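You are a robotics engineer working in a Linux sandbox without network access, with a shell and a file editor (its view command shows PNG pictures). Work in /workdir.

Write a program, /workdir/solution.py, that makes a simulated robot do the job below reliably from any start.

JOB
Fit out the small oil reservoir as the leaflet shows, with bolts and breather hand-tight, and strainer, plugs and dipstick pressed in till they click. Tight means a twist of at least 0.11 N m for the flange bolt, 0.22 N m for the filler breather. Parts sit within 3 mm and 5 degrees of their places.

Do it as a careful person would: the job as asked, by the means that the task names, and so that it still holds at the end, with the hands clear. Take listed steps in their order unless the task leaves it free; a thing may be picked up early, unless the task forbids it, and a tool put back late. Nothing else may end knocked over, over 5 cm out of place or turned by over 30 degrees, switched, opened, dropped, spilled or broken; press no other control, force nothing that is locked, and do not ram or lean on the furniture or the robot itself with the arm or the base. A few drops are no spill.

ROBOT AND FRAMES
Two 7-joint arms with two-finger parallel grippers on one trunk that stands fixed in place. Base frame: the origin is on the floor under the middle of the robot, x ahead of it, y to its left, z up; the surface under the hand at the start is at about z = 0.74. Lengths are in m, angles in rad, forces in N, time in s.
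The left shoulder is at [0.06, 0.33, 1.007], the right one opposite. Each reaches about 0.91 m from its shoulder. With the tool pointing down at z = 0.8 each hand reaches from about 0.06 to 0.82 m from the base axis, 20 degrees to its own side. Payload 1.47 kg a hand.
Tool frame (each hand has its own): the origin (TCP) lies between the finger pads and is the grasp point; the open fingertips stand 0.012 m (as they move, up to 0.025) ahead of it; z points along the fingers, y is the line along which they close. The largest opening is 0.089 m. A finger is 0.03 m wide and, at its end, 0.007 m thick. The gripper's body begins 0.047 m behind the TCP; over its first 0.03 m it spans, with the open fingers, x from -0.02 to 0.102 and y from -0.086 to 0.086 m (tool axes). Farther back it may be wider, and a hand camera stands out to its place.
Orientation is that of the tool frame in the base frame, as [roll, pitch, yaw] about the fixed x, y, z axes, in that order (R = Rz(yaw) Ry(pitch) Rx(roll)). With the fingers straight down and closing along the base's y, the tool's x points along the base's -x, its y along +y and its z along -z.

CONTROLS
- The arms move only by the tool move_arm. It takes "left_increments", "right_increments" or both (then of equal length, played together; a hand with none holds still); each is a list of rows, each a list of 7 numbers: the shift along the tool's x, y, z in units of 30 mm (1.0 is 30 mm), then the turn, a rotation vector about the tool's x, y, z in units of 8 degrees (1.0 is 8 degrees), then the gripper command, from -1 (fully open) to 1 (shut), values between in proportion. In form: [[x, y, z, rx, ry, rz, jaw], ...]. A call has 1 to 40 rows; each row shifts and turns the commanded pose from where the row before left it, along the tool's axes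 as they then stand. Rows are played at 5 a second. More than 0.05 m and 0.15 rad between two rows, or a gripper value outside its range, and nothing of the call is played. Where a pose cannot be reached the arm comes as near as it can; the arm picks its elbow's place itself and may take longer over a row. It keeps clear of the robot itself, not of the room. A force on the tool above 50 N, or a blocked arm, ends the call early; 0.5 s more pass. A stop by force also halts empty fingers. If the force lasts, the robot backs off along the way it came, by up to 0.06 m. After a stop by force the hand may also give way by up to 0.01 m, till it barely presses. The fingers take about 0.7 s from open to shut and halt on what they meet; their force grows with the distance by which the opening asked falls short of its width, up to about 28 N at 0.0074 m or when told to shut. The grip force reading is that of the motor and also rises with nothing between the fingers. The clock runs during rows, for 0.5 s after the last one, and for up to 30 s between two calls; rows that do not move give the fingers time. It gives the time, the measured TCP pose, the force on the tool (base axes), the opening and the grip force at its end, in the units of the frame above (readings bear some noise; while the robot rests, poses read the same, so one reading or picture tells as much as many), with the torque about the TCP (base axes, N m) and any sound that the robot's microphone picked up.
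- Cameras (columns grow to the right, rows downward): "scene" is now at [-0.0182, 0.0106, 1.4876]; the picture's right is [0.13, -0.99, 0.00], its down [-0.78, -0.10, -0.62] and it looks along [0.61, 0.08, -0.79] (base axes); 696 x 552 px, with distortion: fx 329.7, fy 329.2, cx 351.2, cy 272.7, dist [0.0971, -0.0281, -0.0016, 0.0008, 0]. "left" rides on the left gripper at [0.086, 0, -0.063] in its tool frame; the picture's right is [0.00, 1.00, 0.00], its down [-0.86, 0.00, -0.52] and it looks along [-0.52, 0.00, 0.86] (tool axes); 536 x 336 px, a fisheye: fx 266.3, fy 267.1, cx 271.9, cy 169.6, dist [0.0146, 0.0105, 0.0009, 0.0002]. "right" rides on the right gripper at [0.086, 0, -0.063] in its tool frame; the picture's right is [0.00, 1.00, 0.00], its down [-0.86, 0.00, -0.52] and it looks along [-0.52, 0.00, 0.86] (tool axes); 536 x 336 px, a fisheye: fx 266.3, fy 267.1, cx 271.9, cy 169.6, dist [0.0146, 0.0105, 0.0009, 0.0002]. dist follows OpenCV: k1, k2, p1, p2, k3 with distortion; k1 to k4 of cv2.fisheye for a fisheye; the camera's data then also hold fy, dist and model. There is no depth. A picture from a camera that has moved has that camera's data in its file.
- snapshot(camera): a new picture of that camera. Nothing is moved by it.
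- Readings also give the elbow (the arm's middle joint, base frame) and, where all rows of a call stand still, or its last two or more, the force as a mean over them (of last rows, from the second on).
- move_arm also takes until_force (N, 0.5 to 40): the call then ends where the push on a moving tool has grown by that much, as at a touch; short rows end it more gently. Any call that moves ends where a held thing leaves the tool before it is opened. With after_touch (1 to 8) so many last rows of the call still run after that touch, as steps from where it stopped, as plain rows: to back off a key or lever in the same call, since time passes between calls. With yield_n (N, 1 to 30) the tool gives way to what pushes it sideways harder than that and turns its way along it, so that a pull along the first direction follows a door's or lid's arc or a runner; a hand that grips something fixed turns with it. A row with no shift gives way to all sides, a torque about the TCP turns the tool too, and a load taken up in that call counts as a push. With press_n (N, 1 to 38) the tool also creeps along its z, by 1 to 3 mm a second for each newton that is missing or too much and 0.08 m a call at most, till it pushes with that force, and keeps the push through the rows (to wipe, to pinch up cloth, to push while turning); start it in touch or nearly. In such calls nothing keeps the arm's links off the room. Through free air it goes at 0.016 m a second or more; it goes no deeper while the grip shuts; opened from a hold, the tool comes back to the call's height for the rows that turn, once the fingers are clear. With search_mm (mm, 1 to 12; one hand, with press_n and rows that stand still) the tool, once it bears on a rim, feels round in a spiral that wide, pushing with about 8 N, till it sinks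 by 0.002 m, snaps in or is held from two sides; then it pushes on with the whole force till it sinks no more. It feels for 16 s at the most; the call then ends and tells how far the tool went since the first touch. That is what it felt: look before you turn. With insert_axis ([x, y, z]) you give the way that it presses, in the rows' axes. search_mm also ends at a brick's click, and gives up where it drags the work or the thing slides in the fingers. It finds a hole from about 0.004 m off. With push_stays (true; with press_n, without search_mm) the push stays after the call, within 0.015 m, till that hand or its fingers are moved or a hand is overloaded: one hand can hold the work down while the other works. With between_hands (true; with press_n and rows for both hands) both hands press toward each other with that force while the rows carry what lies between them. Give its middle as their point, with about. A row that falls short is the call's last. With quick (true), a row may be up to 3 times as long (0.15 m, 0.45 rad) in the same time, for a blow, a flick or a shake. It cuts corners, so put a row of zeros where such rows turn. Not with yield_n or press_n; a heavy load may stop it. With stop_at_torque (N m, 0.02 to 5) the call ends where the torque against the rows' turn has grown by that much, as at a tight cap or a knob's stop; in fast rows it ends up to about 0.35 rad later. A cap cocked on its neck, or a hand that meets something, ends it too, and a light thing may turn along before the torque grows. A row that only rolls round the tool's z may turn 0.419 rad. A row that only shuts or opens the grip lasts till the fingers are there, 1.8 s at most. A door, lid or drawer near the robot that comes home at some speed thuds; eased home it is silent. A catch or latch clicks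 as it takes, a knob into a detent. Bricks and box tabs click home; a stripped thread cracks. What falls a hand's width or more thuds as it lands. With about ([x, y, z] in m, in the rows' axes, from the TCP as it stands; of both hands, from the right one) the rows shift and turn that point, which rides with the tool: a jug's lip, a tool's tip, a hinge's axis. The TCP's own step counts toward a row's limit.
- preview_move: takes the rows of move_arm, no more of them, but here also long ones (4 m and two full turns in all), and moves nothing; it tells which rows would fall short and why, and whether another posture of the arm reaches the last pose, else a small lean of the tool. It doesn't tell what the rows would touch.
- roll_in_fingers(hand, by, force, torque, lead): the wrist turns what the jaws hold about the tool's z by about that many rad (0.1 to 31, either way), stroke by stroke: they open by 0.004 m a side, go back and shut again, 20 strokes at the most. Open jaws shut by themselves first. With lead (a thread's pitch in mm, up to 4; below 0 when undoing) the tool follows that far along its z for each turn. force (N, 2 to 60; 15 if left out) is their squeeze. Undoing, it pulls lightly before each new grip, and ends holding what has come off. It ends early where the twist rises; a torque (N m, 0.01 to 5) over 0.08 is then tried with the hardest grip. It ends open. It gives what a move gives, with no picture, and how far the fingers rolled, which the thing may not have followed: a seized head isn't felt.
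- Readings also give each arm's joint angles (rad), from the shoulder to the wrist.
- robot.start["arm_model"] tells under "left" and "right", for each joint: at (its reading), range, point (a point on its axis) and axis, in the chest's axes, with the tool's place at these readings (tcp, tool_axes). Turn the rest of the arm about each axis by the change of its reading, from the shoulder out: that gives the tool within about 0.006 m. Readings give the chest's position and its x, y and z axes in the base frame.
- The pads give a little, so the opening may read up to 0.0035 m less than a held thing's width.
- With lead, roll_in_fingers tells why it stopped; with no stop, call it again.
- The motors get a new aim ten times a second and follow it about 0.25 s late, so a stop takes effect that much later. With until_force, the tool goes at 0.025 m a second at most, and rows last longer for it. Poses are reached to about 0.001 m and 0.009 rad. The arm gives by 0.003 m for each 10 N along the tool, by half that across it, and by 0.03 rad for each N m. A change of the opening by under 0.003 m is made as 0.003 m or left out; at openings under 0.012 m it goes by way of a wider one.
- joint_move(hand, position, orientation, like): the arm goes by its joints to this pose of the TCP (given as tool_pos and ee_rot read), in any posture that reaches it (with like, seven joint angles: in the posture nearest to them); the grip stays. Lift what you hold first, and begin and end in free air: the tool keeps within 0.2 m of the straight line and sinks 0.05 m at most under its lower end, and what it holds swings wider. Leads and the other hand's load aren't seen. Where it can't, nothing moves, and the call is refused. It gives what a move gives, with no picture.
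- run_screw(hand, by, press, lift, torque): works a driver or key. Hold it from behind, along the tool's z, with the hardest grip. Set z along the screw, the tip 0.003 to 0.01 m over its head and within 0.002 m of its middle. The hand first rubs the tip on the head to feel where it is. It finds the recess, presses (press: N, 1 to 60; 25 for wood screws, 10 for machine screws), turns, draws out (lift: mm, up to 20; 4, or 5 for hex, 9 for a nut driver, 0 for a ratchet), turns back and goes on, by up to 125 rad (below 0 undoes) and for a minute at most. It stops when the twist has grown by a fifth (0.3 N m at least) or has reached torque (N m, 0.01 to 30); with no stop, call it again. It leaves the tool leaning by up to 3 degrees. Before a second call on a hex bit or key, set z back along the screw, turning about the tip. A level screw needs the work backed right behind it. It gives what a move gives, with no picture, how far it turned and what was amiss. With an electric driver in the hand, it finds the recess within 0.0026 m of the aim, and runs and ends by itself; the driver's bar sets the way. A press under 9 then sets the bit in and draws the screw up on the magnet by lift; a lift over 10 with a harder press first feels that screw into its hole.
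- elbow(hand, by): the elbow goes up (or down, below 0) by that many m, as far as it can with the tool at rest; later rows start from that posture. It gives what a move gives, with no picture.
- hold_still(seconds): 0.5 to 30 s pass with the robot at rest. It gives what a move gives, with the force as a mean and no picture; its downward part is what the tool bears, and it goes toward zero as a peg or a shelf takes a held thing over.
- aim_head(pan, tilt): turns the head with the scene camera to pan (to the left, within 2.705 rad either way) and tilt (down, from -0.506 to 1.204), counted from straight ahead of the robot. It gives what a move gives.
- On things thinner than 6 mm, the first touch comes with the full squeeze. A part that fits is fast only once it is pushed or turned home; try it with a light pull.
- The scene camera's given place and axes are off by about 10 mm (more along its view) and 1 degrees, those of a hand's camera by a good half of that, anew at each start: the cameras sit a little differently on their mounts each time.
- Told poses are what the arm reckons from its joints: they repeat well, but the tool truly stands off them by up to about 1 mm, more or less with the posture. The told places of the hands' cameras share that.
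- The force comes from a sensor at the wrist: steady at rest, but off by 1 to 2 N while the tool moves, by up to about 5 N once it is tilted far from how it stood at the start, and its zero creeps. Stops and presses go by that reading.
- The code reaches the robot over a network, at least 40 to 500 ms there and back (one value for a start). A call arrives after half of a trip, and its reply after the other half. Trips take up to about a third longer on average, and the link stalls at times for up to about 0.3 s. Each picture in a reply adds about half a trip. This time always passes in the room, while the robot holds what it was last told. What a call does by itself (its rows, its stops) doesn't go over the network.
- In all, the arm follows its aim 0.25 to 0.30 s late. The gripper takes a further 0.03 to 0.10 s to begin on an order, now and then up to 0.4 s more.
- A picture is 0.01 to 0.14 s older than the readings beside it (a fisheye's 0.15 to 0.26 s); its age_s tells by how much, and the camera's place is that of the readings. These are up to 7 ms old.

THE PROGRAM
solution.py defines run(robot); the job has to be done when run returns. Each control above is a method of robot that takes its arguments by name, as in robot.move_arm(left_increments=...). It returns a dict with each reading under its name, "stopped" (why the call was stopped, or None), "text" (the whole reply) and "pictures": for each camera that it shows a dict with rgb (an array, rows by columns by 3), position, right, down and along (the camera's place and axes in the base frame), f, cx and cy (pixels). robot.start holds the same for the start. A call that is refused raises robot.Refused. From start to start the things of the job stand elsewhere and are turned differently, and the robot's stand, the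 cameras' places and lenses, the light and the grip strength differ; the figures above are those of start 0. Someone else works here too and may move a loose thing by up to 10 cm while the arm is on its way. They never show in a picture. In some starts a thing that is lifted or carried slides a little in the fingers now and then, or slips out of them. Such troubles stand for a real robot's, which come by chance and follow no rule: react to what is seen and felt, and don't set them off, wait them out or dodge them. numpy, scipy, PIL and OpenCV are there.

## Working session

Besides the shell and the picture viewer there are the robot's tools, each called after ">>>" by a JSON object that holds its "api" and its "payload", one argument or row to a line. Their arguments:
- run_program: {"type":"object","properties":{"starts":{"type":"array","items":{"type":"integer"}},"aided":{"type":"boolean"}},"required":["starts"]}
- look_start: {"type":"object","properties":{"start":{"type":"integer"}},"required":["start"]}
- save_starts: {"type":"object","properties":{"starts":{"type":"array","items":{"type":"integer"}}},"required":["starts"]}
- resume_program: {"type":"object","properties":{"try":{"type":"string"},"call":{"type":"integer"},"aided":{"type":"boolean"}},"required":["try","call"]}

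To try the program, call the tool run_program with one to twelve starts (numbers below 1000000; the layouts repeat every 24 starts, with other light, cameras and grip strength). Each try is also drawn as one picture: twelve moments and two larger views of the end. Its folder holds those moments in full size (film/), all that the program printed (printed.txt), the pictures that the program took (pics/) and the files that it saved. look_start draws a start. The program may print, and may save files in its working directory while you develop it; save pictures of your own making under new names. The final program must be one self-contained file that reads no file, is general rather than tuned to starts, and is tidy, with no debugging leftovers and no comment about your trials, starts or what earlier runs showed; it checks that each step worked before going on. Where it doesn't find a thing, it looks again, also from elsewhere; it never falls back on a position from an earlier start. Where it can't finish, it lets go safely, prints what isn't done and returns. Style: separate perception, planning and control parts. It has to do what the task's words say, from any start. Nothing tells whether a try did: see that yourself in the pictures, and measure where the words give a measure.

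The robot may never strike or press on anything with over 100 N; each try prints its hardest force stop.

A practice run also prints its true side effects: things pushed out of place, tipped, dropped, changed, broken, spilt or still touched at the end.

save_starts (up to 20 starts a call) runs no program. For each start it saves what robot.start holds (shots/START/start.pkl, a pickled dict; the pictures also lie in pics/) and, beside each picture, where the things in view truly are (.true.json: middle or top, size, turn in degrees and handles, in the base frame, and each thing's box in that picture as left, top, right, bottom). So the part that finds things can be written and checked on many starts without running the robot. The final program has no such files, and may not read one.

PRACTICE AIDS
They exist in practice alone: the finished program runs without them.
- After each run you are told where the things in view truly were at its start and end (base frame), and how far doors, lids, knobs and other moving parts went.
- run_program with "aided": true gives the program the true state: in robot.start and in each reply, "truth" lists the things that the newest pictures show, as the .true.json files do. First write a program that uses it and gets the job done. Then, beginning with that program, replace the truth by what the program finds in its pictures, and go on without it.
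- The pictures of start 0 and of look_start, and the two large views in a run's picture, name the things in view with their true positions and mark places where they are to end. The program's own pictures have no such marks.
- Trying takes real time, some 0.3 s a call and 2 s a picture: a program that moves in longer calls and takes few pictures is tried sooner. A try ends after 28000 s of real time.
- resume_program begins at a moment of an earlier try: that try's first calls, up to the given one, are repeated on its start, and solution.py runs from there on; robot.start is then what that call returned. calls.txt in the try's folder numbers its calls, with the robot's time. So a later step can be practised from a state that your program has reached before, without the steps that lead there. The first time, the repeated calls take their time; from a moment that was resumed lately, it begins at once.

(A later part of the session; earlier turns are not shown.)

```bash
cd /workdir && cat src/f_grasping.py
```

```text
def terrain_of(scene, *leaving_out, wary=False):
    """The known things as terrain. A wary one also allows for anything that has not been found."""
    obstacles = scene.solids(*leaving_out)
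    if wary:
        obstacles.append((UNSEEN_PARTS, scene.tank))
    if not scene.all(LEAFLET)[0].known:
        obstacles.append((UNSEEN_LEAFLET, scene.tank))
    return Terrain(scene.z, obstacles)


@dataclass
class Grasp:
    """How a hand holds a part."""
    kind: Kind
    grip: Grip
    held: Frame             # the part in tool axes
    first_lean: float = 0   # of the hand as it took the part

    @property
    def lean(self):
        """The lean of the hand at which the part stands upright."""
        return np.arctan2(self.held.axis[0], -self.held.axis[2])

    @property
    def spin(self):
        """The upright part's turn from the hand's heading."""
        return bearing(tool_axes([0, 0, 0, 0, self.lean]) @ self.held.axes[:, 0])

    @property
    def load(self):
        corners = self.kind.shape.corners[::3] if self.kind.radius < 0.05 else skin(self.kind.shape.solids, 0.01)
        return self.held.out(corners)

    def cloud(self, slack):
        """The hand, both shut on the part and opened by `slack`."""
        return np.vstack([hand_cloud(round((self.grip.width + slack) / MM)),
                          skin(fingers(round(self.grip.width / MM)).solids[:2], 7.5 * MM)])

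    def poses(self, point, headings):
        """The tool poses that hold the part upright at this point."""
        return poses_holding(self.held.at, point, np.atleast_1d(headings), self.lean)


@lru_cache(maxsize=None)
def placements(kind, grip, degrees):
    """Rows of x, z (tool axes) and cost: where on the pads the grip's middle may lie, for this lean of the part."""
    tip, axis = fingertip(grip.width), np.array([np.sin(degrees * DEG), -np.cos(degrees * DEG)])
    spots = grid(span(-0.018, 0.018, 1 * MM), tip - span(-0.003, 0.021, 0.5 * MM))

    def inside_pad(along, across):
        points = spots[:, None] + along[:, None] * axis + across[:, None] * [-axis[1], axis[0]]
        return np.minimum(15 * MM - np.abs(points[..., 0]), tip - points[..., 1])

    along = span(-grip.length / 2, grip.length / 2, 0.25 * MM)
    contact = (inside_pad(along, 0 * along) > 1 * MM).mean(1) * grip.length
    usable = contact > min(0.45 * grip.length, 7 * MM) + (0.008 if grip.length > 0.03 else 0)
    for solid in kind.shape.solids if not grip.middle[0] else ():
        low, high = solid.bottom[0, 2] - grip.middle[2], solid.top[0, 2] - grip.middle[2]
        proud = np.linalg.norm(solid.corners[:, :2], axis=1).max() ** 2 - (grip.width / 2) ** 2
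        if proud > 1e-6 and not low < 0 < high:
            along, across = grid(span(low, high, 2 * MM), span(-1, 1, 0.25) * np.sqrt(proud)).T
            usable &= inside_pad(along, across).max(1) < -1.5 * MM
    ends = (np.array([-1, 1]) * kind.half_height - grip.middle[2]) * axis[1]
    usable &= spots[:, 1] + ends.min() - kind.radius * abs(axis[0]) * bool(kind.low_grips) > -0.040
    costs = 1.5 * (1 - contact / grip.length) + 25 * np.abs(spots[:, 0]) + 5 * (tip - spots[:, 1])
    rows, chosen = np.c_[spots, costs][usable], []
    columns = np.round(rows[:, 0] / (3 * MM))
    for column in np.unique(columns):
        same = rows[columns == column]
        same = same[np.argsort(same[:, 2])]
        depths = np.unique(same[same[:, 1] >= same[0, 1], 1])       # from the best one to the shallowest
        chosen += [same[same[:, 1] == z][0] for z in np.unique(depths[np.linspace(0, len(depths) - 1, 4).astype(int)])]
    return np.reshape(chosen, (-1, 3))


def rate(arm, terrain, poses, cloud, rise=0.05, well=0):
    """The cost of coming down by `rise` to each pose; infinite if it is out of reach or runs into something."""
    costs = np.full(len(poses), np.inf)
    points = clouds_at(raised(poses, well), cloud)
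    fits = np.flatnonzero(terrain.room(points, Terrain.TIGHT) >= 0)
    if len(fits):
        angles, strain = arm.solve(np.vstack([poses[fits], raised(poses[fits], rise)]))
        costs[fits] = (strain.reshape(2, -1).max(0) + 0.03 * np.abs(arm.swing(poses[fits]))
                       + 1.2 * (terrain.room(points[fits], Terrain.SNUG) < 0)
                       + 0.3 * (terrain.room(points[fits], Terrain.EASY) < 0))
        costs[fits[terrain.room(arm.forearm(angles[:len(fits)]), Terrain.EASY) < 0]] = np.inf
    return costs


def cheapest_first(costs, rest_of, batch=150):
    """Yield (cost, index) by rising cost; `rest_of` gives for some indices the part of it that is slow to work out."""
    order, waiting = np.argsort(costs), []
    for first in range(0, len(order), batch):
        some = order[first:first + batch]
        waiting = sorted([*waiting, *zip(costs[some] + rest_of(some), some)])
        bound = costs[order[first + batch]] if first + batch < len(order) else np.inf
        while waiting and waiting[0][0] < bound:
            yield waiting.pop(0)


@dataclass
class Move:
    """A pose of one arm at which it takes or leaves a part."""
    arm: Arm
    pose: np.ndarray
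    grasp: Grasp
    cost: float
    slack: float = 10 * MM      # by how much the jaws stand wider than the part


HEADINGS = np.arange(24) * 15 * DEG
LEANS = [0, 5, -5, 10, -10, 15, -15, 20, -20, 25, -25, 30, -30, 37, 45, 52, 60]     # degrees


def attitudes(frame, grip):
    """The headings from which a resting thing can be gripped, each with the thing's tilt toward it
    and the angle by which the pads miss its flats."""
    if np.sin(frame.tilt) > 0.1:
        return [(bearing(frame.axis), frame.tilt, 0), (bearing(frame.axis) + np.pi, -frame.tilt, 0)]
    if not grip.spins:
        return [(heading, frame.tilt, 0) for heading in HEADINGS]
    misses = np.array([0, -12, 12, -24, 24]) * DEG if grip.widest > grip.width else [0]
    return [(frame.yaw - spin + miss, frame.tilt, abs(miss)) for spin in grip.spins for miss in misses]


def bad_luck(thing, heading):
    """The cost of trying a heading again that has failed."""
    return sum(abs(wrap(heading - failed)) < 20 * DEG for failed in thing.failed)


def picks(arm, terrain, thing, grips, max_lean=np.inf):
    """Yield the ways of taking the thing where it rests, the cheapest first.

    `max_lean` bounds the lean that the hand will need to hold it upright.
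    """
    frame, options = thing.frame, []
    for index, grip in enumerate(grips):
        for heading, tilt, miss in attitudes(frame, grip):
            toll, extra = (0.5 + miss, grip.widest - grip.width) if miss else (0, 0)
            toll += bad_luck(thing, heading)
            options += [(x, 0, z, heading, lean * DEG, toll + cost + abs(lean) * DEG + 0.4 * (slack < 0.02), slack + extra, index)
                        for lean in LEANS if abs(lean * DEG + tilt) <= max_lean
                        for x, z, cost in placements(thing.kind, grip, round(lean + tilt / DEG)) for slack in (0.02, 0.009)]
    if not options:
        return
    options = np.array(options)
    middles = frame.out(np.array([grip.middle for grip in grips]))
    poses = poses_holding(options[:, :3], middles[options[:, 7].astype(int)], options[:, 3], options[:, 4])
    rise = 0.1 if thing.kind is DIPSTICK else 0.05

    def rest_of(some):
        costs = np.zeros(len(some))
        for slack in np.unique(options[some, 6]):
            same = options[some, 6] == slack
            costs[same] = rate(arm, terrain, poses[some[same]], Grasp(thing.kind, grips[0], frame).cloud(slack), rise)
        return costs

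    for cost, i in cheapest_first(options[:, 5], rest_of):
        grasp = Grasp(thing.kind, grips[int(options[i, 7])], tool_frame(poses[i]).inverse() @ frame, poses[i, 4])
        yield Move(arm, poses[i], grasp, cost, options[i, 6])


def free_grasps(kind, max_lean):
    """Every way of holding a part by its fitting grip, with its cost, the cheapest first."""
    grip, grasps = kind.grips[0], []
    for lean in (lean for lean in LEANS if abs(lean) * DEG <= max_lean):
        axes = tool_axes([0, 0, 0, 0, lean * DEG]).T
        grasps += [(cost + abs(lean) * DEG, Grasp(kind, grip, Frame(np.array([x, 0, z]) - axes @ grip.middle, axes)))
                   for x, z, cost in placements(kind, grip, lean)]
    return sorted(grasps, key=lambda pair: pair[0])


def rate_seat(arm, terrain, tank, seat, grasp, headings):
    """The poses that hold the part home on its seat with these headings, and their costs."""
    poses = grasp.poses(tank.out(seat.home), headings)
    return poses, rate(arm, terrain, poses, grasp.cloud(0.011), seat.clear + 0.012, seat.well)


def plan_put(arm, terrain, tank, seat, grasp):
    """The best way of putting the held part on its seat, if there is one."""
    if abs(grasp.lean) > seat.max_lean + 3 * DEG:
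        return None
    headings = tank.yaw - grasp.spin + np.array([0, np.pi]) if seat.keyed else HEADINGS
    poses, costs = rate_seat(arm, terrain, tank, seat, grasp, headings)
    best = costs.argmin()
    return Move(arm, poses[best], grasp, costs[best] + abs(grasp.lean)) if np.isfinite(costs[best]) else None


def best_put(arm, terrain, tank, seat):
    """The best way of putting a part on its seat, with the grasp left free."""
    best = None
    for cost, grasp in free_grasps(seat.kind, seat.max_lean):
        if best and cost > best.cost - 0.3:
            break
        put = plan_put(arm, terrain, tank, replace(seat, keyed=False), grasp)
        if put and (best is None or cost + put.cost < best.cost):
            best = replace(put, cost=cost + put.cost)
    return best


def free_spots(scene, terrain, kind, arms):
    """Seats on the bare bench for standing a part up, handy for these arms, the best first."""
    cells = np.argwhere(np.ones(Terrain.CELLS)[::8, ::8]) * 8
    points = np.c_[Terrain.CORNER + cells * Terrain.CELL, np.full(len(cells), scene.z + kind.half_height)]
    room = ndimage.distance_transform_edt(terrain.layers[Terrain.TIGHT] < scene.z + 3 * MM)[tuple(cells.T)] * Terrain.CELL
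    inset = np.array([cv2.pointPolygonTest(np.float32(scene.outline[:, :2]), point[:2], True) for point in points])
    costs = sum(np.abs(arm.distance(points) - 0.45) for arm in arms) - 6 * np.minimum(room - kind.radius, 0.07)
    usable = np.flatnonzero((room > kind.radius + 0.025) & (inset > kind.radius + 0.05))
    return [Seat(kind, scene.tank.into(points[i]), 0, 0.01, 65 * DEG) for i in usable[np.argsort(costs[usable])][:24:3]]


def plan_set_down(arm, scene, terrain, grasp):
    """A pose at which the held part meets a free spot of the bench: upright, or else as it was taken."""
    lean = grasp.lean if grasp.grip in grasp.kind.grips else grasp.first_lean
    cloud, best = np.vstack([grasp.cloud(0.011), grasp.load]), (np.inf, None)
    for spot in free_spots(scene, terrain, grasp.kind, [arm]):
        poses = poses_holding(grasp.held.at, scene.tank.out(spot.home), HEADINGS, lean)
        poses = raised(poses, scene.z - clouds_at(poses, cloud)[..., 2].min(1))
        costs = rate(arm, terrain, poses, cloud, well=4 * MM)
        if costs.min() < best[0] - 0.3:
            best = costs.min(), poses[costs.argmin()]
    return best[1]


@dataclass
class Handover:
    """The poses at which one hand passes a part to the other."""
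    giving: np.ndarray
    taking: np.ndarray
    grasp: Grasp        # of the taking hand
    cost: float


def taking_pose(part, grasp, heading):
    """The tool pose with this heading that has this grasp on the part."""
    tilt = np.arctan2(part.axis @ level(heading), part.axis[2])
    return poses_holding(grasp.held.at, part.at, [heading], [wrap(grasp.lean - tilt)])[0]


def backed(poses, distance):
    """The poses drawn back along the fingers."""
    return poses - np.concatenate([tool_axes(poses)[..., 2] * distance, np.zeros(np.shape(poses)[:-1] + (2,))], -1)


def plan_handover(giver, taker, terrain, given, taken):
    """Where the giver, holding the part with `given`, can offer it for the taker to get the grasp `taken`."""
    offer, best = grid(span(0.34, 0.5, 0.08), [-0.1, 0, 0.1], terrain.bench + np.array([0.1, 0.16, 0.22, 0.28]),
                       np.array([-110, -90, -70, 70, 90, 110]) * DEG, span(-90, 90, 15) * DEG), None
    for about in (0, np.pi):
        nominal = taking_pose(tool_frame(np.zeros(5)) @ given.held, taken, about)
        mine, theirs = clouds_at(np.zeros((1, 5)), given.cloud(0.02))[0], clouds_at(nominal[None], taken.cloud(0.02))[0]
        if min(KDTree(mine[a]).query(theirs[b])[0].min() - gap for a, b, gap in (
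                (slice(None), slice(None), 2.5 * MM), (slice(None), taken.cloud(0.02)[:, 2] < -0.03, 0.015),
                (given.cloud(0.02)[:, 2] < -0.03, slice(None), 0.015))) < 0:
            continue
        giving = poses_holding(given.held.at, offer[:, :3], offer[:, 3], offer[:, 4])
        leans = wrap(nominal[4] + np.cos(about) * offer[:, 4])
        taking = poses_holding(taken.held.at, offer[:, :3], offer[:, 3] + about, leans)
        apart = (backed(giving, 0.2) - backed(taking, 0.2))[:, 1] * giver.side
        over = offer[:, 2] - terrain.height(offer[:, :3], Terrain.WIDE)
        costs = (0.3 * (offer[:, 4] ** 2 + leans ** 2) + 3 * (offer[:, 2] - terrain.bench) + np.abs(offer[:, 1])
                 + 1.0 * (offer[:, 2] - over > terrain.bench + 0.08))
        usable = np.flatnonzero((apart > 0.2) & (np.abs(leans) < 100 * DEG))

        def rest_of(some):
            total = 0
            for arm, poses, grasp in ((giver, giving[usable[some]], given), (taker, taking[usable[some]], taken)):
                for at in (poses, backed(poses, APPROACH)):
                    blocked = terrain.rise_needed(at, np.vstack([grasp.cloud(0.02), grasp.load])) > 0
                    total = total + np.where(blocked, np.inf, rate(arm, terrain, at, np.zeros((1, 3)), 0.03) / 2)
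            return total

        for cost, i in islice(cheapest_first(costs[usable], rest_of, 60), 1):
            if best is None or cost < best.cost:
                best = Handover(giving[usable[i]], taking[usable[i]], taken, cost)
    return best


@dataclass
class Plan:
    """One trip of a part: to its seat, or to a spot on the bench from where it can get there."""
    pick: Move
    handover: Handover = None
    put: Move = None
    seat: Seat = None

    @property
    def cost(self):
        return self.pick.cost + self.put.cost + (self.handover.cost if self.handover else 0)


def plan_carry(arms, terrain, tank, thing, seat):
    """The cheapest way of taking a part to the seat in one hand."""
    best, puts = None, {}
    for arm in arms:
        for pick in picks(arm, terrain, thing, thing.kind.grips, seat.max_lean):
            if best and pick.cost > best.cost - 0.3:
                break
            grasp = pick.grasp
            key = (arm, *np.round([*grasp.held.at / MM, grasp.lean / DEG, seat.keyed * grasp.spin / DEG]))
            if key not in puts:
                puts[key] = plan_put(arm, terrain, tank, seat, grasp)
                if puts[key] and (best is None or pick.cost + puts[key].cost < best.cost):
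                    best = Plan(pick, None, puts[key], seat)
    return best


def plan_turn_over(giver, terrain, thing, put, seat):
    """The cheapest way of handing a part that is not upright to the arm of `put`."""
    for pick in islice(picks(giver, terrain, thing, thing.kind.low_grips), 40):
        handover = plan_handover(giver, put.arm, terrain, pick.grasp, put.grasp)
        if handover:
            return Plan(pick, handover, put, seat)
    return None


def plan_shift(arms, terrain, thing):
    """The cheapest plain grab, from any side, of a part that rests awkwardly: to move it to where there is room."""
    kind, frame, moves = thing.kind, thing.frame, []
    x, depth, lean = grid(span(-0.009, 0.009, 0.009), span(0.002, 0.014, 0.003), np.array(LEANS) * DEG).T
    points = np.vstack([kind.shape.corners, np.outer(span(-kind.half_height, kind.half_height, 4 * MM), UP)])
    points = (points - kind.anchor) @ frame.axes.T
    for heading in HEADINGS:
        across = level(heading + np.pi / 2)
        sides = points[np.abs(points @ level(heading)) < (0.025 if kind.low_grips else np.inf)] @ across
        middle, width = frame.out(kind.anchor) + across * (sides.min() + sides.max()) / 2, np.ptp(sides)
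        if width > OPENING - 0.012:
            continue
        grasp = Grasp(kind, Grip(frame.into(middle), 0, width, give=width - 3 * MM), frame)
        poses = poses_holding(np.c_[x, 0 * x, fingertip(width) - depth], middle, np.full(len(x), heading), lean)
        for arm in arms:
            costs = (rate(arm, terrain, poses, grasp.cloud(0.01)) + np.abs(lean) + 25 * np.abs(x) + 60 * (0.014 - depth)
                     + 10 * width + bad_luck(thing, heading))
            pose = poses[costs.argmin()]
            moves.append(Move(arm, pose, replace(grasp, held=tool_frame(pose).inverse() @ frame, first_lean=pose[4]),
                              costs.min(), 0.01))
    return min((Plan(move) for move in moves if np.isfinite(move.cost)), key=lambda plan: plan.pick.cost, default=None)


def pairings(arms, scene, seats):
    """Loose parts, each with one of these seats and the arm that is handiest for both; the best first."""
    things = [thing for thing in scene.things if thing.known and not thing.seat and thing.kind in [s.kind for s in seats]]

    def effort(arm, thing, seat):
        reaches = np.array([arm.distance(thing.frame.at), arm.distance(scene.tank.out(seat.home))])
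        return (reaches / 0.7) ** 6 @ [1, thing.frame.tilt < 6 * DEG] + 1000 * (thing.kind is not seat.kind)

    efforts = np.array([effort(arm, thing, seat) for thing in things for seat in seats for arm in arms])
    efforts = efforts.reshape(len(things), len(seats), len(arms))
    pairs = [(things[i].setbacks, efforts[i, j].min(), i, j) for i, j in zip(*linear_sum_assignment(efforts.min(2)))]
    return [(things[i], seats[j], arms[efforts[i, j].argmin()]) for *_, i, j in sorted(pairs) if things[i].kind is seats[j].kind]


def plan_trip(arms, scene, thing, seat):
    """The next trip that brings the part nearer to its seat, if there is one."""
    terrain = terrain_of(scene, thing)
    puts = sorted(filter(None, (best_put(arm, terrain, scene.tank, seat) for arm in arms)), key=lambda put: put.cost)
    if not puts:
        return None

    def trip_to(target, ends):
        plans = [plan_carry([put.arm for put in ends], terrain, scene.tank, thing, target)]
        if thing.frame.tilt > 6 * DEG:
            plans += [plan_turn_over(giver, terrain, thing, put, target) for put in ends for giver in arms if giver is not put.arm]
        return min(filter(None, plans), key=lambda plan: plan.cost, default=None)

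    best = trip_to(seat, puts)
    to_beat = best.pick.cost + best.put.cost - puts[0].cost - DETOUR if best else np.inf
    for arm in arms if to_beat > 0 else ():
        for spot in free_spots(scene, terrain, thing.kind, [arm, puts[0].arm]):
            put = best_put(arm, terrain, scene.tank, spot)
            plan = put and trip_to(spot, [put])
            if plan and plan.pick.cost + plan.put.cost < to_beat:
                best, to_beat = plan, plan.pick.cost + plan.put.cost
            if put:
                break
    if best is None or len(thing.failed) > 2:
        return plan_shift(arms, terrain, thing) or best
    return best


@dataclass
class Strokes:
    """How an arm screws a part in: with this grasp, from the highest heading down to the lowest, again and again."""
    arm: Arm
    grasp: Grasp
    highest: float
    lowest: float
    cost: float


def plan_strokes(arm, terrain, tank, seat):
    """The grasp and the range of headings with which this arm best screws the part in, if it can."""
    headings, best = arm.outward(tank.out(seat.home)) + span(-150, 150, 15) * DEG, None
    for cost, grasp in free_grasps(seat.kind, seat.max_lean):
        if best and cost > best.cost - 0.3:
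            break
        costs = rate_seat(arm, terrain, tank, replace(seat, clear=0.02), grasp, headings)[1]
        for first, last in ((a, b) for a in range(len(costs)) for b in range(a + 6, len(costs))):
            total = cost + abs(grasp.lean) + costs[first:last + 1].max() + 6 / (last - first)
            if np.isfinite(total) and (best is None or total < best.cost):
                best = Strokes(arm, grasp, headings[last], headings[first], total)
    return best


def plan_tap(arm, terrain, points):
    """The best way of bringing the shut fingertips down on one of these points, if there is one."""
    index, headings, leans = grid(np.arange(len(points)), HEADINGS, np.array([0, 12, 24]) * DEG).T
    local = np.c_[-15 * MM * (leans > 0), 0 * leans, np.full(len(leans), fingertip(0))]
    poses = poses_holding(local, points[index.astype(int)], headings, leans)
    costs = rate(arm, terrain, poses, hand_cloud(0), well=8 * MM) + 3 * leans
    return Move(arm, poses[costs.argmin()], None, costs.min()) if np.isfinite(costs.min()) else None
```

```bash
cd /workdir && cat src/g_control.py
```

```text
# ======================================================================================
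# Control
# ======================================================================================

class Hand:
    """One arm with its gripper, wrist sensor and camera."""

    def __init__(self, link, name):
        self.link, self.name, self.arm = link, name, Arm(name, link.reading)
        self.jaw = -1.0
        self.mount = np.zeros(6)        # the camera's mounting error
        self.bench_tint = (0, 0)        # the bench's colour to this camera
        self.tank = None                # where this hand finds the reservoir
        self.thing = self.grasp = None  # what it holds, and how
        self.home = np.r_[self.arm.shoulder[:2] + [0.2, 0.22 * self.arm.side], 1.1, self.arm.side * 48 * DEG, 0]

    def read(self, key):
        return np.array(self.link.reading[f"{self.name}_{key}"])

    @property
    def tool(self):
        return Frame(self.read("tool_pos"), Rotation.from_euler("xyz", self.read("ee_rot")).as_matrix())

    @property
    def gap(self):
        return float(self.read("finger_gap"))

    @property
    def pose(self):
        """The tool's pose, its heading counted the way round that the wrist has really turned."""
        pose = pose_of(self.tool)
        swing, wrist = self.arm.swing(pose), -self.arm.sense * self.read("joint angles")[6]
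        if abs(swing) > 100 * DEG and abs(wrist) > 1:
            swing = wrist + wrap(swing - wrist)
        pose[3] = self.arm.outward(pose) + swing
        return pose

    @property
    def parked(self):
        return self.miss(self.home) < 0.01

    @property
    def cloud(self):
        hand = hand_cloud(round(self.gap / MM))
        return np.vstack([hand, self.grasp.load]) if self.thing else hand

    def play(self, rows, **options):
        """Play rows of shifts (m) and turns (rad) in tool axes."""
        rows = [[*(row[:3] / 0.03).tolist(), *(row[3:] / (8 * DEG)).tolist(), self.jaw] for row in np.array(rows, float)]
        for first in range(0, len(rows), 40):
            reply = self.link.call("move_arm", **{f"{self.name}_increments": rows[first:first + 40]}, **options)
            if reply["stopped"]:
                break
        if self.thing and self.gap < 1.5 * MM:
            raise Trouble(f"the {self.let_go().kind.name} has slipped out of the fingers")
        return reply

    def follow(self, poses, step=0.045, swing=0.14, **options):
        """Go through these poses, starting and ending gently, by at most `step` and `swing` a row."""
        poses = np.vstack([self.pose, poses])
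        poses[:, 3] = np.unwrap(poses[:, 3])
        change = np.diff(poses, axis=0)
        effort = np.r_[0, np.cumsum(1e-9 + np.maximum(np.linalg.norm(change[:, :3], axis=1) / step,
                                                      np.linalg.norm(change[:, 3:], axis=1) / swing))]
        pace = np.ones(int(np.ceil(effort[-1] + 0.5)))
        if len(pace) > 2:
            pace = np.r_[0.35, 0.75, pace[2:], 0.75, 0.35]
        marks = np.cumsum(pace) * effort[-1] / pace.sum()
        frames = [self.tool, *map(tool_frame, np.array([np.interp(marks, effort, column) for column in poses.T]).T)]
        steps = [a.inverse() @ b for a, b in zip(frames, frames[1:])]
        return self.play([*(np.r_[s.at, rotvec_of(s.axes)] for s in steps), np.zeros(6)], **options)

    def miss(self, pose):
        """How far the fingers are from where this pose puts them."""
        probes = np.array([[0, 0, 0.02], [0.03, 0, 0.02]])
        return np.linalg.norm(self.tool.out(probes) - tool_frame(pose).out(probes), axis=1).max()

    def glide(self, poses, **options):
        """Follow the poses through free air, and make sure of arriving."""
        poses = np.atleast_2d(poses)
        if self.thing:
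            options = {"step": 0.03, "swing": 0.12, **options}
        reply = self.follow(poses, **options)
        if reply["stopped"] or self.miss(poses[-1]) > 8 * MM:
            raise Trouble(f"the {self.name} arm did not get there: {reply['stopped'] or 'it fell short'}")

    def settle(self, pose):
        for _ in range(3):
            if self.miss(pose) < 0.8 * MM:
                break
            self.glide(pose)

    def travel(self, goal, terrain):
        """Rise, cross over the terrain and come down at the goal, warily where things stand close to it."""
        route = plan_route(self.arm, terrain, self.pose, goal, self.cloud)
        if route[0, 2] > self.pose[2] + 2 * MM:
            self.glide(route[0])
        self.glide(route)
        if route[-1, 2] > goal[2] + 1 * MM:
            self.glide(goal, step=5 * MM, until_force=6)

    def let_go(self):
        """Take the held thing to be left where it is now, and return it."""
        thing, self.thing = self.thing, None
        thing.frame = self.tool @ self.grasp.held
        return thing

    def open(self, gap):
        self.jaw = float(np.clip(1 - 2 * gap / OPENING, -1, 1))
        return self.play([np.zeros(6)])

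    def shut(self):
        self.jaw = 1.0
        return self.play([np.zeros(6)])

    def grip(self, grip):
        """Shut the jaws. Tells whether what they hold is as wide as this grip."""
        self.shut()
        return grip.width - grip.give < self.gap < grip.widest + 1.5 * MM

    def touch(self, pose, force=3):
        """Go slowly toward this pose until something bears. Tells whether it did."""
        return bool(self.follow([pose], step=3 * MM, until_force=force)["stopped"])

    def push_down(self, force, rows, **options):
        down = (self.tool.axes.T @ -UP).tolist()
        self.play([np.zeros(6)] * rows, press_n=force, insert_axis=down, **options)

    def ease_off(self):
        self.push_down(2, 8, yield_n=1)

    def feel_in(self):
        """Feel round for the hole that the held part has missed."""
        self.push_down(8, 3, search_mm=4)
        self.ease_off()

    def press_home(self):
        """Push down harder and harder, giving way sideways, until something clicks."""
        for force in (15, 22, 28, 33, 38):
            if not self.link.clicked:
                self.push_down(force, 8, yield_n=1)
        self.ease_off()

    def swivel(self, point, angle, lead=0, pace=0.14, **options):
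        """Turn about the plumb line through this point, rising by `lead` for each turn."""
        count, tool = int(abs(angle) / pace) + 1, self.tool
        step = Frame(point + UP * lead * angle / count / (2 * np.pi), about_z(angle / count)) @ Frame(-point)
        step = tool.inverse() @ step @ tool
        return self.play([np.r_[step.at, rotvec_of(step.axes)]] * count + [np.zeros(6)], **options)

    def twist(self, point):
        """The torque on the tool about the plumb line through this point."""
        return (self.read("torque") + np.cross(self.tool.at - point, self.read("wrist_force")))[2]

    def unwind(self, pose):
        """Go by the joints to this pose in free air, with the elbow up and the wrist unwound."""
        orientation = Rotation.from_matrix(tool_axes(pose)).as_euler("xyz")
        self.link.call("joint_move", hand=self.name, position=pose[:3].tolist(), orientation=orientation.tolist(),
                       like=self.arm.solve(pose[None])[0][0].tolist())

    def look(self):
        picture = self.link.call("snapshot", camera=self.name)["pictures"][self.name]
        return View(picture, self.tool, self.gap, self.mount, self.bench_tint)


class Link:
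    """The robot, with its latest readings."""

    def __init__(self, robot):
        self.robot, self.reading = robot, robot.start
        self.clicked = False        # whether a click has been heard since this was last cleared

    def call(self, control, **arguments):
        try:
            reply = getattr(self.robot, control)(**arguments)
        except self.robot.Refused as refusal:
            raise Trouble(f"{control} was refused: {refusal}") from refusal
        self.clicked |= any(word in str(reply.get("heard")) for word in ("snap", "click"))
        if "clock" in reply:
            self.reading = reply
        return reply
```

```bash
cd /workdir && cat src/h_job.py
```

```text
# ======================================================================================
# The job
# ======================================================================================

BENCH = 0.74
# Spots to look at, from the reservoir's middle, to see all of the bench.
SURVEY = np.array([(-0.17, 0.1), (-0.12, 0.4), (0.08, 0.35), (0.17, 0.1),
                   (-0.17, -0.1), (-0.12, -0.4), (0.15, -0.38), (0.18, -0.15)])


class Fitter:
    """Does the leaflet's steps: looks, plans one trip of a part, makes it, checks it, and so on."""

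    def __init__(self, robot):
        self.link = Link(robot)
        self.hands = [Hand(self.link, name) for name in ("left", "right")]
        self.arms = [hand.arm for hand in self.hands]
        self.scene = None
        self.searches = 0

    # ---- Hands

    def hand_of(self, arm):
        return self.hands[self.arms.index(arm)]

    def park(self, hand):
        if not hand.parked:
            hand.travel(hand.home, terrain_of(self.scene, wary=True))
            with suppress(Trouble):
                hand.unwind(hand.home)

    def use(self, arm):
        """The hand of this arm, with its elbow up and the other hand out of its way."""
        for hand in self.hands:
            if hand.arm is not arm or abs(hand.read("joint angles")[2]) > 1.2:
                self.park(hand)
        return self.hand_of(arm)

    def nearest_hand(self, point):
        return self.use(min(self.hands, key=lambda hand: hand.arm.distance(point) + 0.12 * hand.parked).arm)

    def release(self, hand):
        """Open the jaws a little and lift them off. Returns what they held."""
        thing = hand.thing and hand.let_go()
        hand.open(hand.gap + 0.011)
        hand.glide(raised(hand.pose, 0.05) if abs(hand.pose[4]) < 1 else backed(hand.pose, 0.05), step=0.02)
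        return thing

    def recover(self):
        """Put down whatever is held and bring both hands to their parking places."""
        for hand in sorted(self.hands, key=lambda hand: bool(hand.thing)):
            if hand.thing:
                with suppress(Trouble):
                    self.set_down(hand)
            if not hand.parked:
                try:
                    self.release(hand)
                    self.park(hand)
                except Trouble:
                    with suppress(Trouble):
                        hand.follow([raised(hand.pose, 0.1)], step=0.02)
                        hand.unwind(hand.home)

    # ---- Looking

    def look_at(self, hand, point, count, distance, slant, terrain, sightlines, earlier=()):
        """Views of this point from different sides, also from those of the `earlier` views."""
        views = []
        for _ in range(count):
            pose = plan_view(hand.arm, terrain, hand.pose, point, distance, slant,
                             [view.camera.at for view in (*earlier, *views)], sightlines)
            if pose is not None:
                hand.travel(pose, terrain)
                views.append(hand.look())
        return views

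    def get_bearings(self):
        for hand in self.hands:
            hand.unwind(hand.home)
        for pan, tilt in ((0, 0.85), (0.25, 0.75), (-0.25, 0.95)):
            self.link.call("aim_head", pan=pan, tilt=tilt)
            rough, match = find_tank(View(self.link.call("snapshot", camera="scene")["pictures"]["scene"]), BENCH)
            if match > 0.5:
                break
        else:
            raise Trouble("the reservoir is not in sight")
        self.scene = Scene(rough)
        for hand in self.hands:
            self.calibrate(self.use(hand.arm), rough)
        self.search(self.scene.things)

    def calibrate(self, hand, rough):
        """Find how the hand's camera sits, and where the reservoir is for this hand, by sight and by touch."""
        terrain, views, eyes, hand.tank = terrain_of(self.scene, wary=True), [], [], rough
        while len(views) < 4:
            pose = plan_view(hand.arm, terrain, hand.pose, hand.tank.at, 0.19, 25 * DEG, eyes[-3:])
            if pose is None or len(eyes) > 9:
                raise Trouble(f"the {hand.name} camera does not show the reservoir clearly")
            hand.travel(pose, terrain)
            view = hand.look()
            eyes.append(view.camera.at)
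            view.tank, share = tank_in_view(view, hand.tank, 0.01 if views else 0.04)
            if share > 0.55:
                views.append(view)
                hand.mount, hand.tank = calibrate(views, rough, 2 * MM)
        self.scene.tank = hand.tank
        tap = plan_tap(hand.arm, terrain_of(self.scene, wary=True), hand.tank.out(grid([-0.03, 0.03], [-0.05, 0.05], [0])))
        over = tap and self.tap(hand, tap.pose, 0.012, terrain)
        if over is not None:
            hand.mount, hand.tank = calibrate(views, hand.tank.moved(UP * over), 0.4 * MM)
        for view in views:
            view.mount(hand.mount)
        self.scene.tank, hand.bench_tint = hand.tank, bench_tint(views, hand.tank)

    def tap(self, hand, pose, margin, terrain):
        """How far over this pose the shut fingertips meet something; None if they meet nothing."""
        hand.shut()
        hand.travel(raised(pose, margin), terrain)
        hand.settle(raised(pose, margin))
        over = hand.pose[2] - pose[2] if hand.touch(raised(pose, -0.008)) else None
        hand.glide(raised(hand.pose, 0.04))
        return over

    def search(self, wanted):
        """Look for lost things round their last places, then for the wanted ones all over the bench."""
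        scene = self.scene
        for thing in scene.lost():
            if thing.frame is not None and not thing.known:
                scene.find(self.survey(np.r_[thing.frame.at[:2], scene.z + 0.01], 3, 20 * DEG))
        for last_chance in (False, False, True):
            if all(thing.known for thing in wanted):
                break
            if last_chance:
                scene.mistakes.clear()
            shift = level(2.4 * self.searches) * 0.05 * bool(self.searches)
            slant, self.searches = (8 + 12 * (self.searches % 3)) * DEG, self.searches + 1
            spots = scene.tank.out(np.c_[SURVEY, np.full(len(SURVEY), 0.01 - BENCH_BELOW_FLANGE)] + shift)
            scene.find([view for spot, on_right in zip(spots, SURVEY[:, 1] < 0)
                        for view in self.survey(spot, 1, slant, self.arms[int(on_right != last_chance)])])

    def survey(self, point, count, slant, arm=None):
        hand = self.use(arm) if arm else self.nearest_hand(point)
        hand.open(OPENING)
        return self.look_at(hand, point, count, 0.31, slant, terrain_of(self.scene, wary=True),
                            Terrain(self.scene.z, [(TANK, self.scene.tank)]))

    def inspect(self, hand, thing):
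        """Measure a loose part from close by, and make sure that its neighbours are where they were."""
        scene, kind = self.scene, thing.kind
        hand.open(OPENING)
        views = self.look_at(hand, thing.frame.out(kind.anchor), 2, 0.2 if kind.radius > 0.05 else 0.16,
                             (35, 22, 45)[(thing.setbacks - 1) % 3] * DEG, terrain_of(scene), terrain_of(scene, thing))
        moved = scene.notice_changes(views, thing)
        if not views or not scene.measure(thing, views):
            raise Trouble(f"the {kind.name} is not where it was")
        if moved:
            self.search([])
        return views

    def find_on_seat(self, thing, seat):
        """Look whether the part sits on this seat; from two more sides before denying it."""
        scene, views = self.scene, []
        point = scene.tank.out(seat.home + seat.kind.anchor)
        hand = self.nearest_hand(point)
        hand.open(OPENING)
        for count in (1, 2):
            views += self.look_at(hand, point, count, 0.2 if seat.kind.radius > 0.05 else 0.16, 40 * DEG,
                                  terrain_of(scene, wary=not thing.known), terrain_of(scene, thing), views)
            if views and scene.find_on_seat(thing, seat, views, hand.tank):
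                return True
        return False

    # ---- Bringing a part

    def pick(self, hand, thing, move, views):
        scene, kind, grasp = self.scene, thing.kind, move.grasp
        over, gap = raised(move.pose, 0.05), grasp.grip.width + move.slack
        roomy = terrain_of(scene, thing).room(clouds_at(over[None], hand_cloud(89)), Terrain.EASY)[0] > 0
        hand.open(OPENING if roomy else gap)
        hand.travel(over, terrain_of(scene))
        view = hand.look()
        thing.frame = refine(kind, [view, *views], thing.frame, scene.solids(thing))
        if sighting(kind, [view], thing.frame, scene.solids(thing)).gone or scene.notice_changes([view], thing):
            raise Trouble(f"something has moved round the {kind.name}")
        pose = np.r_[move.pose[:3] + thing.frame.at - tool_frame(move.pose).out(grasp.held.at), move.pose[3:]]
        hand.open(gap)
        if hand.touch(pose, force=4) and hand.miss(pose) > 2.5 * MM:
            thing.failed += (pose[3],)
            raise Trouble(f"the fingers met something on their way to the {kind.name}")
        hand.settle(pose)
        held = hand.tool.inverse() @ thing.frame
        if not hand.grip(grasp.grip):
            thing.failed += (pose[3],)
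            if hand.gap < 3 * MM:
                scene.distrust(thing)
            raise Trouble(f"the fingers did not shut on the {kind.name} as they should")
        hand.grasp = replace(grasp, held=Frame(held.at - [0, held.out(grasp.grip.middle)[1], 0], grasp.held.axes))
        hand.thing, thing.known = thing, False

    def check_grasp(self, hand):
        """Correct the grasp by what the hand's camera shows, and return that view."""
        view, grasp = hand.look(), hand.grasp
        held, share = fit_in_hand(grasp.kind, view, grasp.held, self.scene.solids())
        note('in hand', grasp.kind.name, (held.at - grasp.held.at) * 1e3, rotvec_of(held.axes @ grasp.held.axes.T) / DEG, share, truth=(grasp.kind, view.tool @ held))
        if share < 0.2:
            raise Trouble(f"the {grasp.kind.name} has shifted in the fingers")
        hand.grasp = replace(grasp, held=held)
        return view

    def hand_over(self, giver, taker, handover):
        terrain, taken = terrain_of(self.scene), handover.grasp
        giver.travel(backed(handover.giving, APPROACH), terrain)
        taker.open(taken.grip.width + 0.02)
        taker.travel(backed(handover.taking, APPROACH), terrain)
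        giver.glide(handover.giving)
        part = giver.tool @ giver.grasp.held
        taker.glide(backed(taking_pose(part, taken, handover.taking[3]), 0.04))
        views = [taker.look(), giver.look()]
        seen, share = fit_offered(taken.kind, views, part, [screen for view in views for screen in view.fingers])
        note('offered', (seen.at - part.at) * 1e3, share, truth=(taken.kind, seen))
        if share < 0.2:
            raise Trouble(f"the {taken.kind.name} has shifted in the fingers")
        pose = taking_pose(seen, taken, handover.taking[3])
        if taker.touch(pose, force=4):
            raise Trouble("the fingers met something at the handover")
        taker.settle(pose)
        held = taker.tool.inverse() @ seen
        if not taker.grip(taken.grip):
            raise Trouble("the second hand did not get hold of the part")
        taker.thing, taker.grasp = giver.let_go(), replace(taken, held=Frame(held.at * [1, 0, 1], taken.held.axes))
        giver.open(giver.gap + 0.02)
        taker.glide(backed(pose, APPROACH))
        giver.glide(backed(handover.giving, APPROACH))
        self.park(giver)

    def put(self, hand, move, seat):
        """Bring the held part onto its seat, press it in if it is to click, and let go."""
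        scene, tank, heading = self.scene, hand.tank, move.pose[3]
        hand.travel(raised(move.pose, seat.clear + 0.012), terrain_of(scene))
        for attempt in range(4):
            view, grasp = self.check_grasp(hand), hand.grasp
            tank = scene.sight_seat([view], tank, seat, [(seat.kind.shape, view.tool @ grasp.held)])
            note('seat', (tank.out(seat.home) - hand.tank.out(seat.home)) * 1e3, tank.yaw, hand.tank.yaw)
            if seat.keyed:
                heading += wrap(tank.yaw - grasp.spin - heading, np.pi)
            pose = grasp.poses(tank.out(seat.home), heading)[0]
            if self.insert(hand, seat, pose, feel=attempt > 0):
                break
            hand.glide(raised(hand.pose, max(seat.clear + 0.012 - self.height(hand, seat), 0.005)), step=0.01)
        else:
            raise Trouble(f"the {seat.kind.name} does not go in")
        note('put', (hand.pose - pose)[:3] * 1e3)
        thing = hand.let_go()
        scene.record(thing, Frame(tank.out(seat.home), about_z(heading + grasp.spin)))
        thing.seat, thing.turned, thing.done = seat, 0, seat.clicks
        self.release(hand)

    def insert(self, hand, seat, pose, feel):
        """Lower the held part toward the pose that holds it home, feeling for the hole if told to.

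        Tells whether it went in: with a click, or so that it holds against a light pull, if it is to.
        """
        hand.settle(raised(pose, seat.clear + 0.004))
        self.link.clicked = False
        hand.touch(raised(pose, seat.bears - 0.004))
        note('touch', (hand.pose - pose)[:3] * 1e3)
        entered = self.has_entered(hand, seat)
        if feel and not entered:
            hand.feel_in()
            note('felt', (hand.pose - pose)[:3] * 1e3)
            entered = self.has_entered(hand, seat)
        if not entered or not seat.clicks:
            return entered
        hand.press_home()
        return self.link.clicked or hand.touch(raised(hand.pose, 0.006))

    @staticmethod
    def height(hand, seat):
        """Of the held part over its home."""
        return (hand.tool.out(hand.grasp.held.at) - hand.tank.out(seat.home))[2]

    def has_entered(self, hand, seat):
        """Whether the held part is down in its seat. If the hand stands too high, the part may have slid in it."""
        if self.height(hand, seat) > seat.bears + 3 * MM:
            self.check_grasp(hand)
        return self.height(hand, seat) <= seat.bears + 3 * MM

    def set_down(self, hand):
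        """Leave the held part on a free spot of the bench."""
        terrain = terrain_of(self.scene)
        pose = plan_set_down(hand.arm, self.scene, terrain, hand.grasp)
        if pose is None:
            raise Trouble(f"there is no room to put the {hand.thing.kind.name} down")
        hand.travel(raised(pose, 0.02), terrain)
        hand.touch(raised(pose, -0.01))
        self.release(hand).known = True

    def look_for(self, seats):
        """Look for the lost parts of these seats: first on a seat over which one was lost, then on the bench."""
        scene = self.scene
        for seat in seats:
            for thing in scene.lost(seat.kind):
                over_it = thing.frame and np.hypot(*(scene.tank.into(thing.frame.at) - seat.home)[:2]) < 0.03
                if over_it and self.find_on_seat(thing, seat) and not seat.clicks:
                    thing.seat = seat
        if lost := scene.lost(*(seat.kind for seat in seats)):
            self.search(lost)

    def advance(self, seats):
        """Make one trip of a part toward one of these seats."""
        scene = self.scene
        choices = pairings(self.arms, scene, seats)
        if not choices:
            raise Trouble(f"no {seats[0].kind.name} is in sight")
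        thing, seat, arm = choices[0]
        thing.setbacks += 1
        views = self.inspect(self.use(arm), thing)
        plan = plan_trip(self.arms, scene, thing, seat)
        if plan is None:
            scene.distrust(thing)
            raise Trouble(f"no way to take the {thing.kind.name} was found")
        note('plan', thing.kind.name, plan.pick.arm.name, plan.pick.pose[4] / DEG, plan.pick.cost, bool(plan.handover), plan.seat is seat, plan.put.cost if plan.put else 'shift', truth=(thing.kind, thing.frame))
        hand = self.use(plan.pick.arm)
        self.pick(hand, thing, plan.pick, views)
        hand.glide(raised(hand.pose, 0.1 if thing.kind is DIPSTICK else 0.04), step=0.015)
        if plan.handover:
            giver, hand = hand, self.hand_of(plan.put.arm)
            self.hand_over(giver, hand, plan.handover)
        if plan.seat is seat:
            self.put(hand, plan.put, seat)
        else:
            self.set_down(hand)
        thing.setbacks, thing.failed = 0, ()

    # ---- Making a part fast

    def finish(self, thing):
        """Make sure that a part is on its seat, and screw it in if that is to be done."""
        if not thing.turned and not self.find_on_seat(thing, thing.seat):
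            thing.seat = None
            raise Trouble(f"the {thing.kind.name} does not sit on its seat")
        if thing.seat.tight:
            self.screw(thing)
        thing.done = True

    def screw(self, thing):
        scene, seat = self.scene, thing.seat
        terrain = terrain_of(scene, thing)
        ways = [way for hand in self.hands if (way := plan_strokes(hand.arm, terrain, hand.tank, seat))]
        if not ways:
            raise Trouble(f"neither hand can turn the {thing.kind.name}")
        way = min(ways, key=lambda way: way.cost + 0.3 * self.hand_of(way.arm).parked)
        hand, grasp = self.use(way.arm), way.grasp
        home = hand.tank.out(seat.home)
        note('strokes', way.arm.name, grasp.lean / DEG, grasp.held.at * 1e3, way.highest - way.lowest)

        def stroke_start():
            heading = way.highest - (way.highest - thing.frame.yaw) % (60 * DEG)
            return raised(grasp.poses(home, heading)[0], max(seat.height(thing.turned), 0))

        hand.open(grasp.grip.width + 0.011)
        hand.travel(raised(stroke_start(), 0.03), terrain_of(scene))
        home = scene.sight_seat([hand.look()], hand.tank, seat).out(seat.home)
        if hand.touch(stroke_start(), force=4):
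            raise Trouble(f"the fingers met something on their way to the {thing.kind.name}")
        while seat.height(thing.turned) > -2 * seat.lead:
            hand.settle(stroke_start())
            if self.stroke(hand, thing, grasp.grip, home, stroke_start()[3] - way.lowest):
                if seat.height(thing.turned) > 2 * MM:
                    raise Trouble(f"the {thing.kind.name} binds before it is down")
                self.release(hand)
                return
            hand.open(grasp.grip.width + 0.011)
            hand.swivel(home, (stroke_start()[3] - hand.pose[3] + 0.5) % (2 * np.pi) - 0.5, pace=0.28, quick=True)
        thing.seat = None
        raise Trouble(f"the {thing.kind.name} does not come tight")

    def stroke(self, hand, thing, grip, home, angle):
        """Grip the part and screw it in by this angle at most. Tells whether it came tight."""
        seat, slack = thing.seat, hand.twist(home)
        if not hand.grip(grip):
            raise Trouble(f"the fingers did not shut on the {thing.kind.name} as they should")
        end, twists = thing.turned + angle, []
        while thing.turned < end - 0.05 or twists:
            before = hand.pose[3]
            if twists:
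                hand.swivel(home, -0.02)
                twists.append(hand.twist(home) - slack)
            elif hand.swivel(home, -min(end - thing.turned, 4.5), seat.lead,
                             0.14 if seat.height(thing.turned) > seat.lead else 0.07, stop_at_torque=seat.tight)["stopped"]:
                twists = [0]
            thing.turned += wrap(before - hand.pose[3] - 2.3) + 2.3
            thing.frame = Frame(thing.frame.at, about_z(hand.pose[3]))
            note('stroke', thing.turned, twists[-1:] or 0, hand.gap * 1e3, hand.read('wrist_force'))
            if twists and max(twists) > (1.5 if len(twists) < 20 else 1.15) * seat.tight:
                return True
            if len(twists) > 25 or len(twists) > 10 and max(twists) < 0.4 * seat.tight:
                twists = []
        return False

    # ---- The steps

    def unfinished(self, seats):
        return [seat for seat in seats if not any(thing.seat is seat and thing.done for thing in self.scene.things)]

    def waiting(self):
        return [thing for thing in self.scene.things if thing.seat and not thing.done]

    def do_step(self, seats):
        for _ in range(6 + 6 * len(seats)):
            try:
                if not self.waiting():
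                    self.look_for(self.unfinished(seats))
                if not self.waiting():
                    self.advance(self.unfinished(seats))
                for thing in self.waiting():
                    self.finish(thing)
            except Trouble as trouble:
                print(f"Trying again: {trouble}.")
                self.recover()
            if not self.unfinished(seats):
                return
        raise Trouble("too many tries have failed")


def run(robot):
    fitter = Fitter(robot)
    try:
        fitter.get_bearings()
        for seats in LEAFLET_STEPS:
            fitter.do_step(seats)
    except Trouble as trouble:
        print(f"Giving up: {trouble}.")
    if fitter.scene:
        fitter.recover()
    seats = [seat for step in LEAFLET_STEPS for seat in step]
    undone = fitter.unfinished(seats) if fitter.scene else seats
    print("Not fitted: " + ", ".join(seat.kind.name for seat in undone) + "." if undone else "All parts are fitted.")
```

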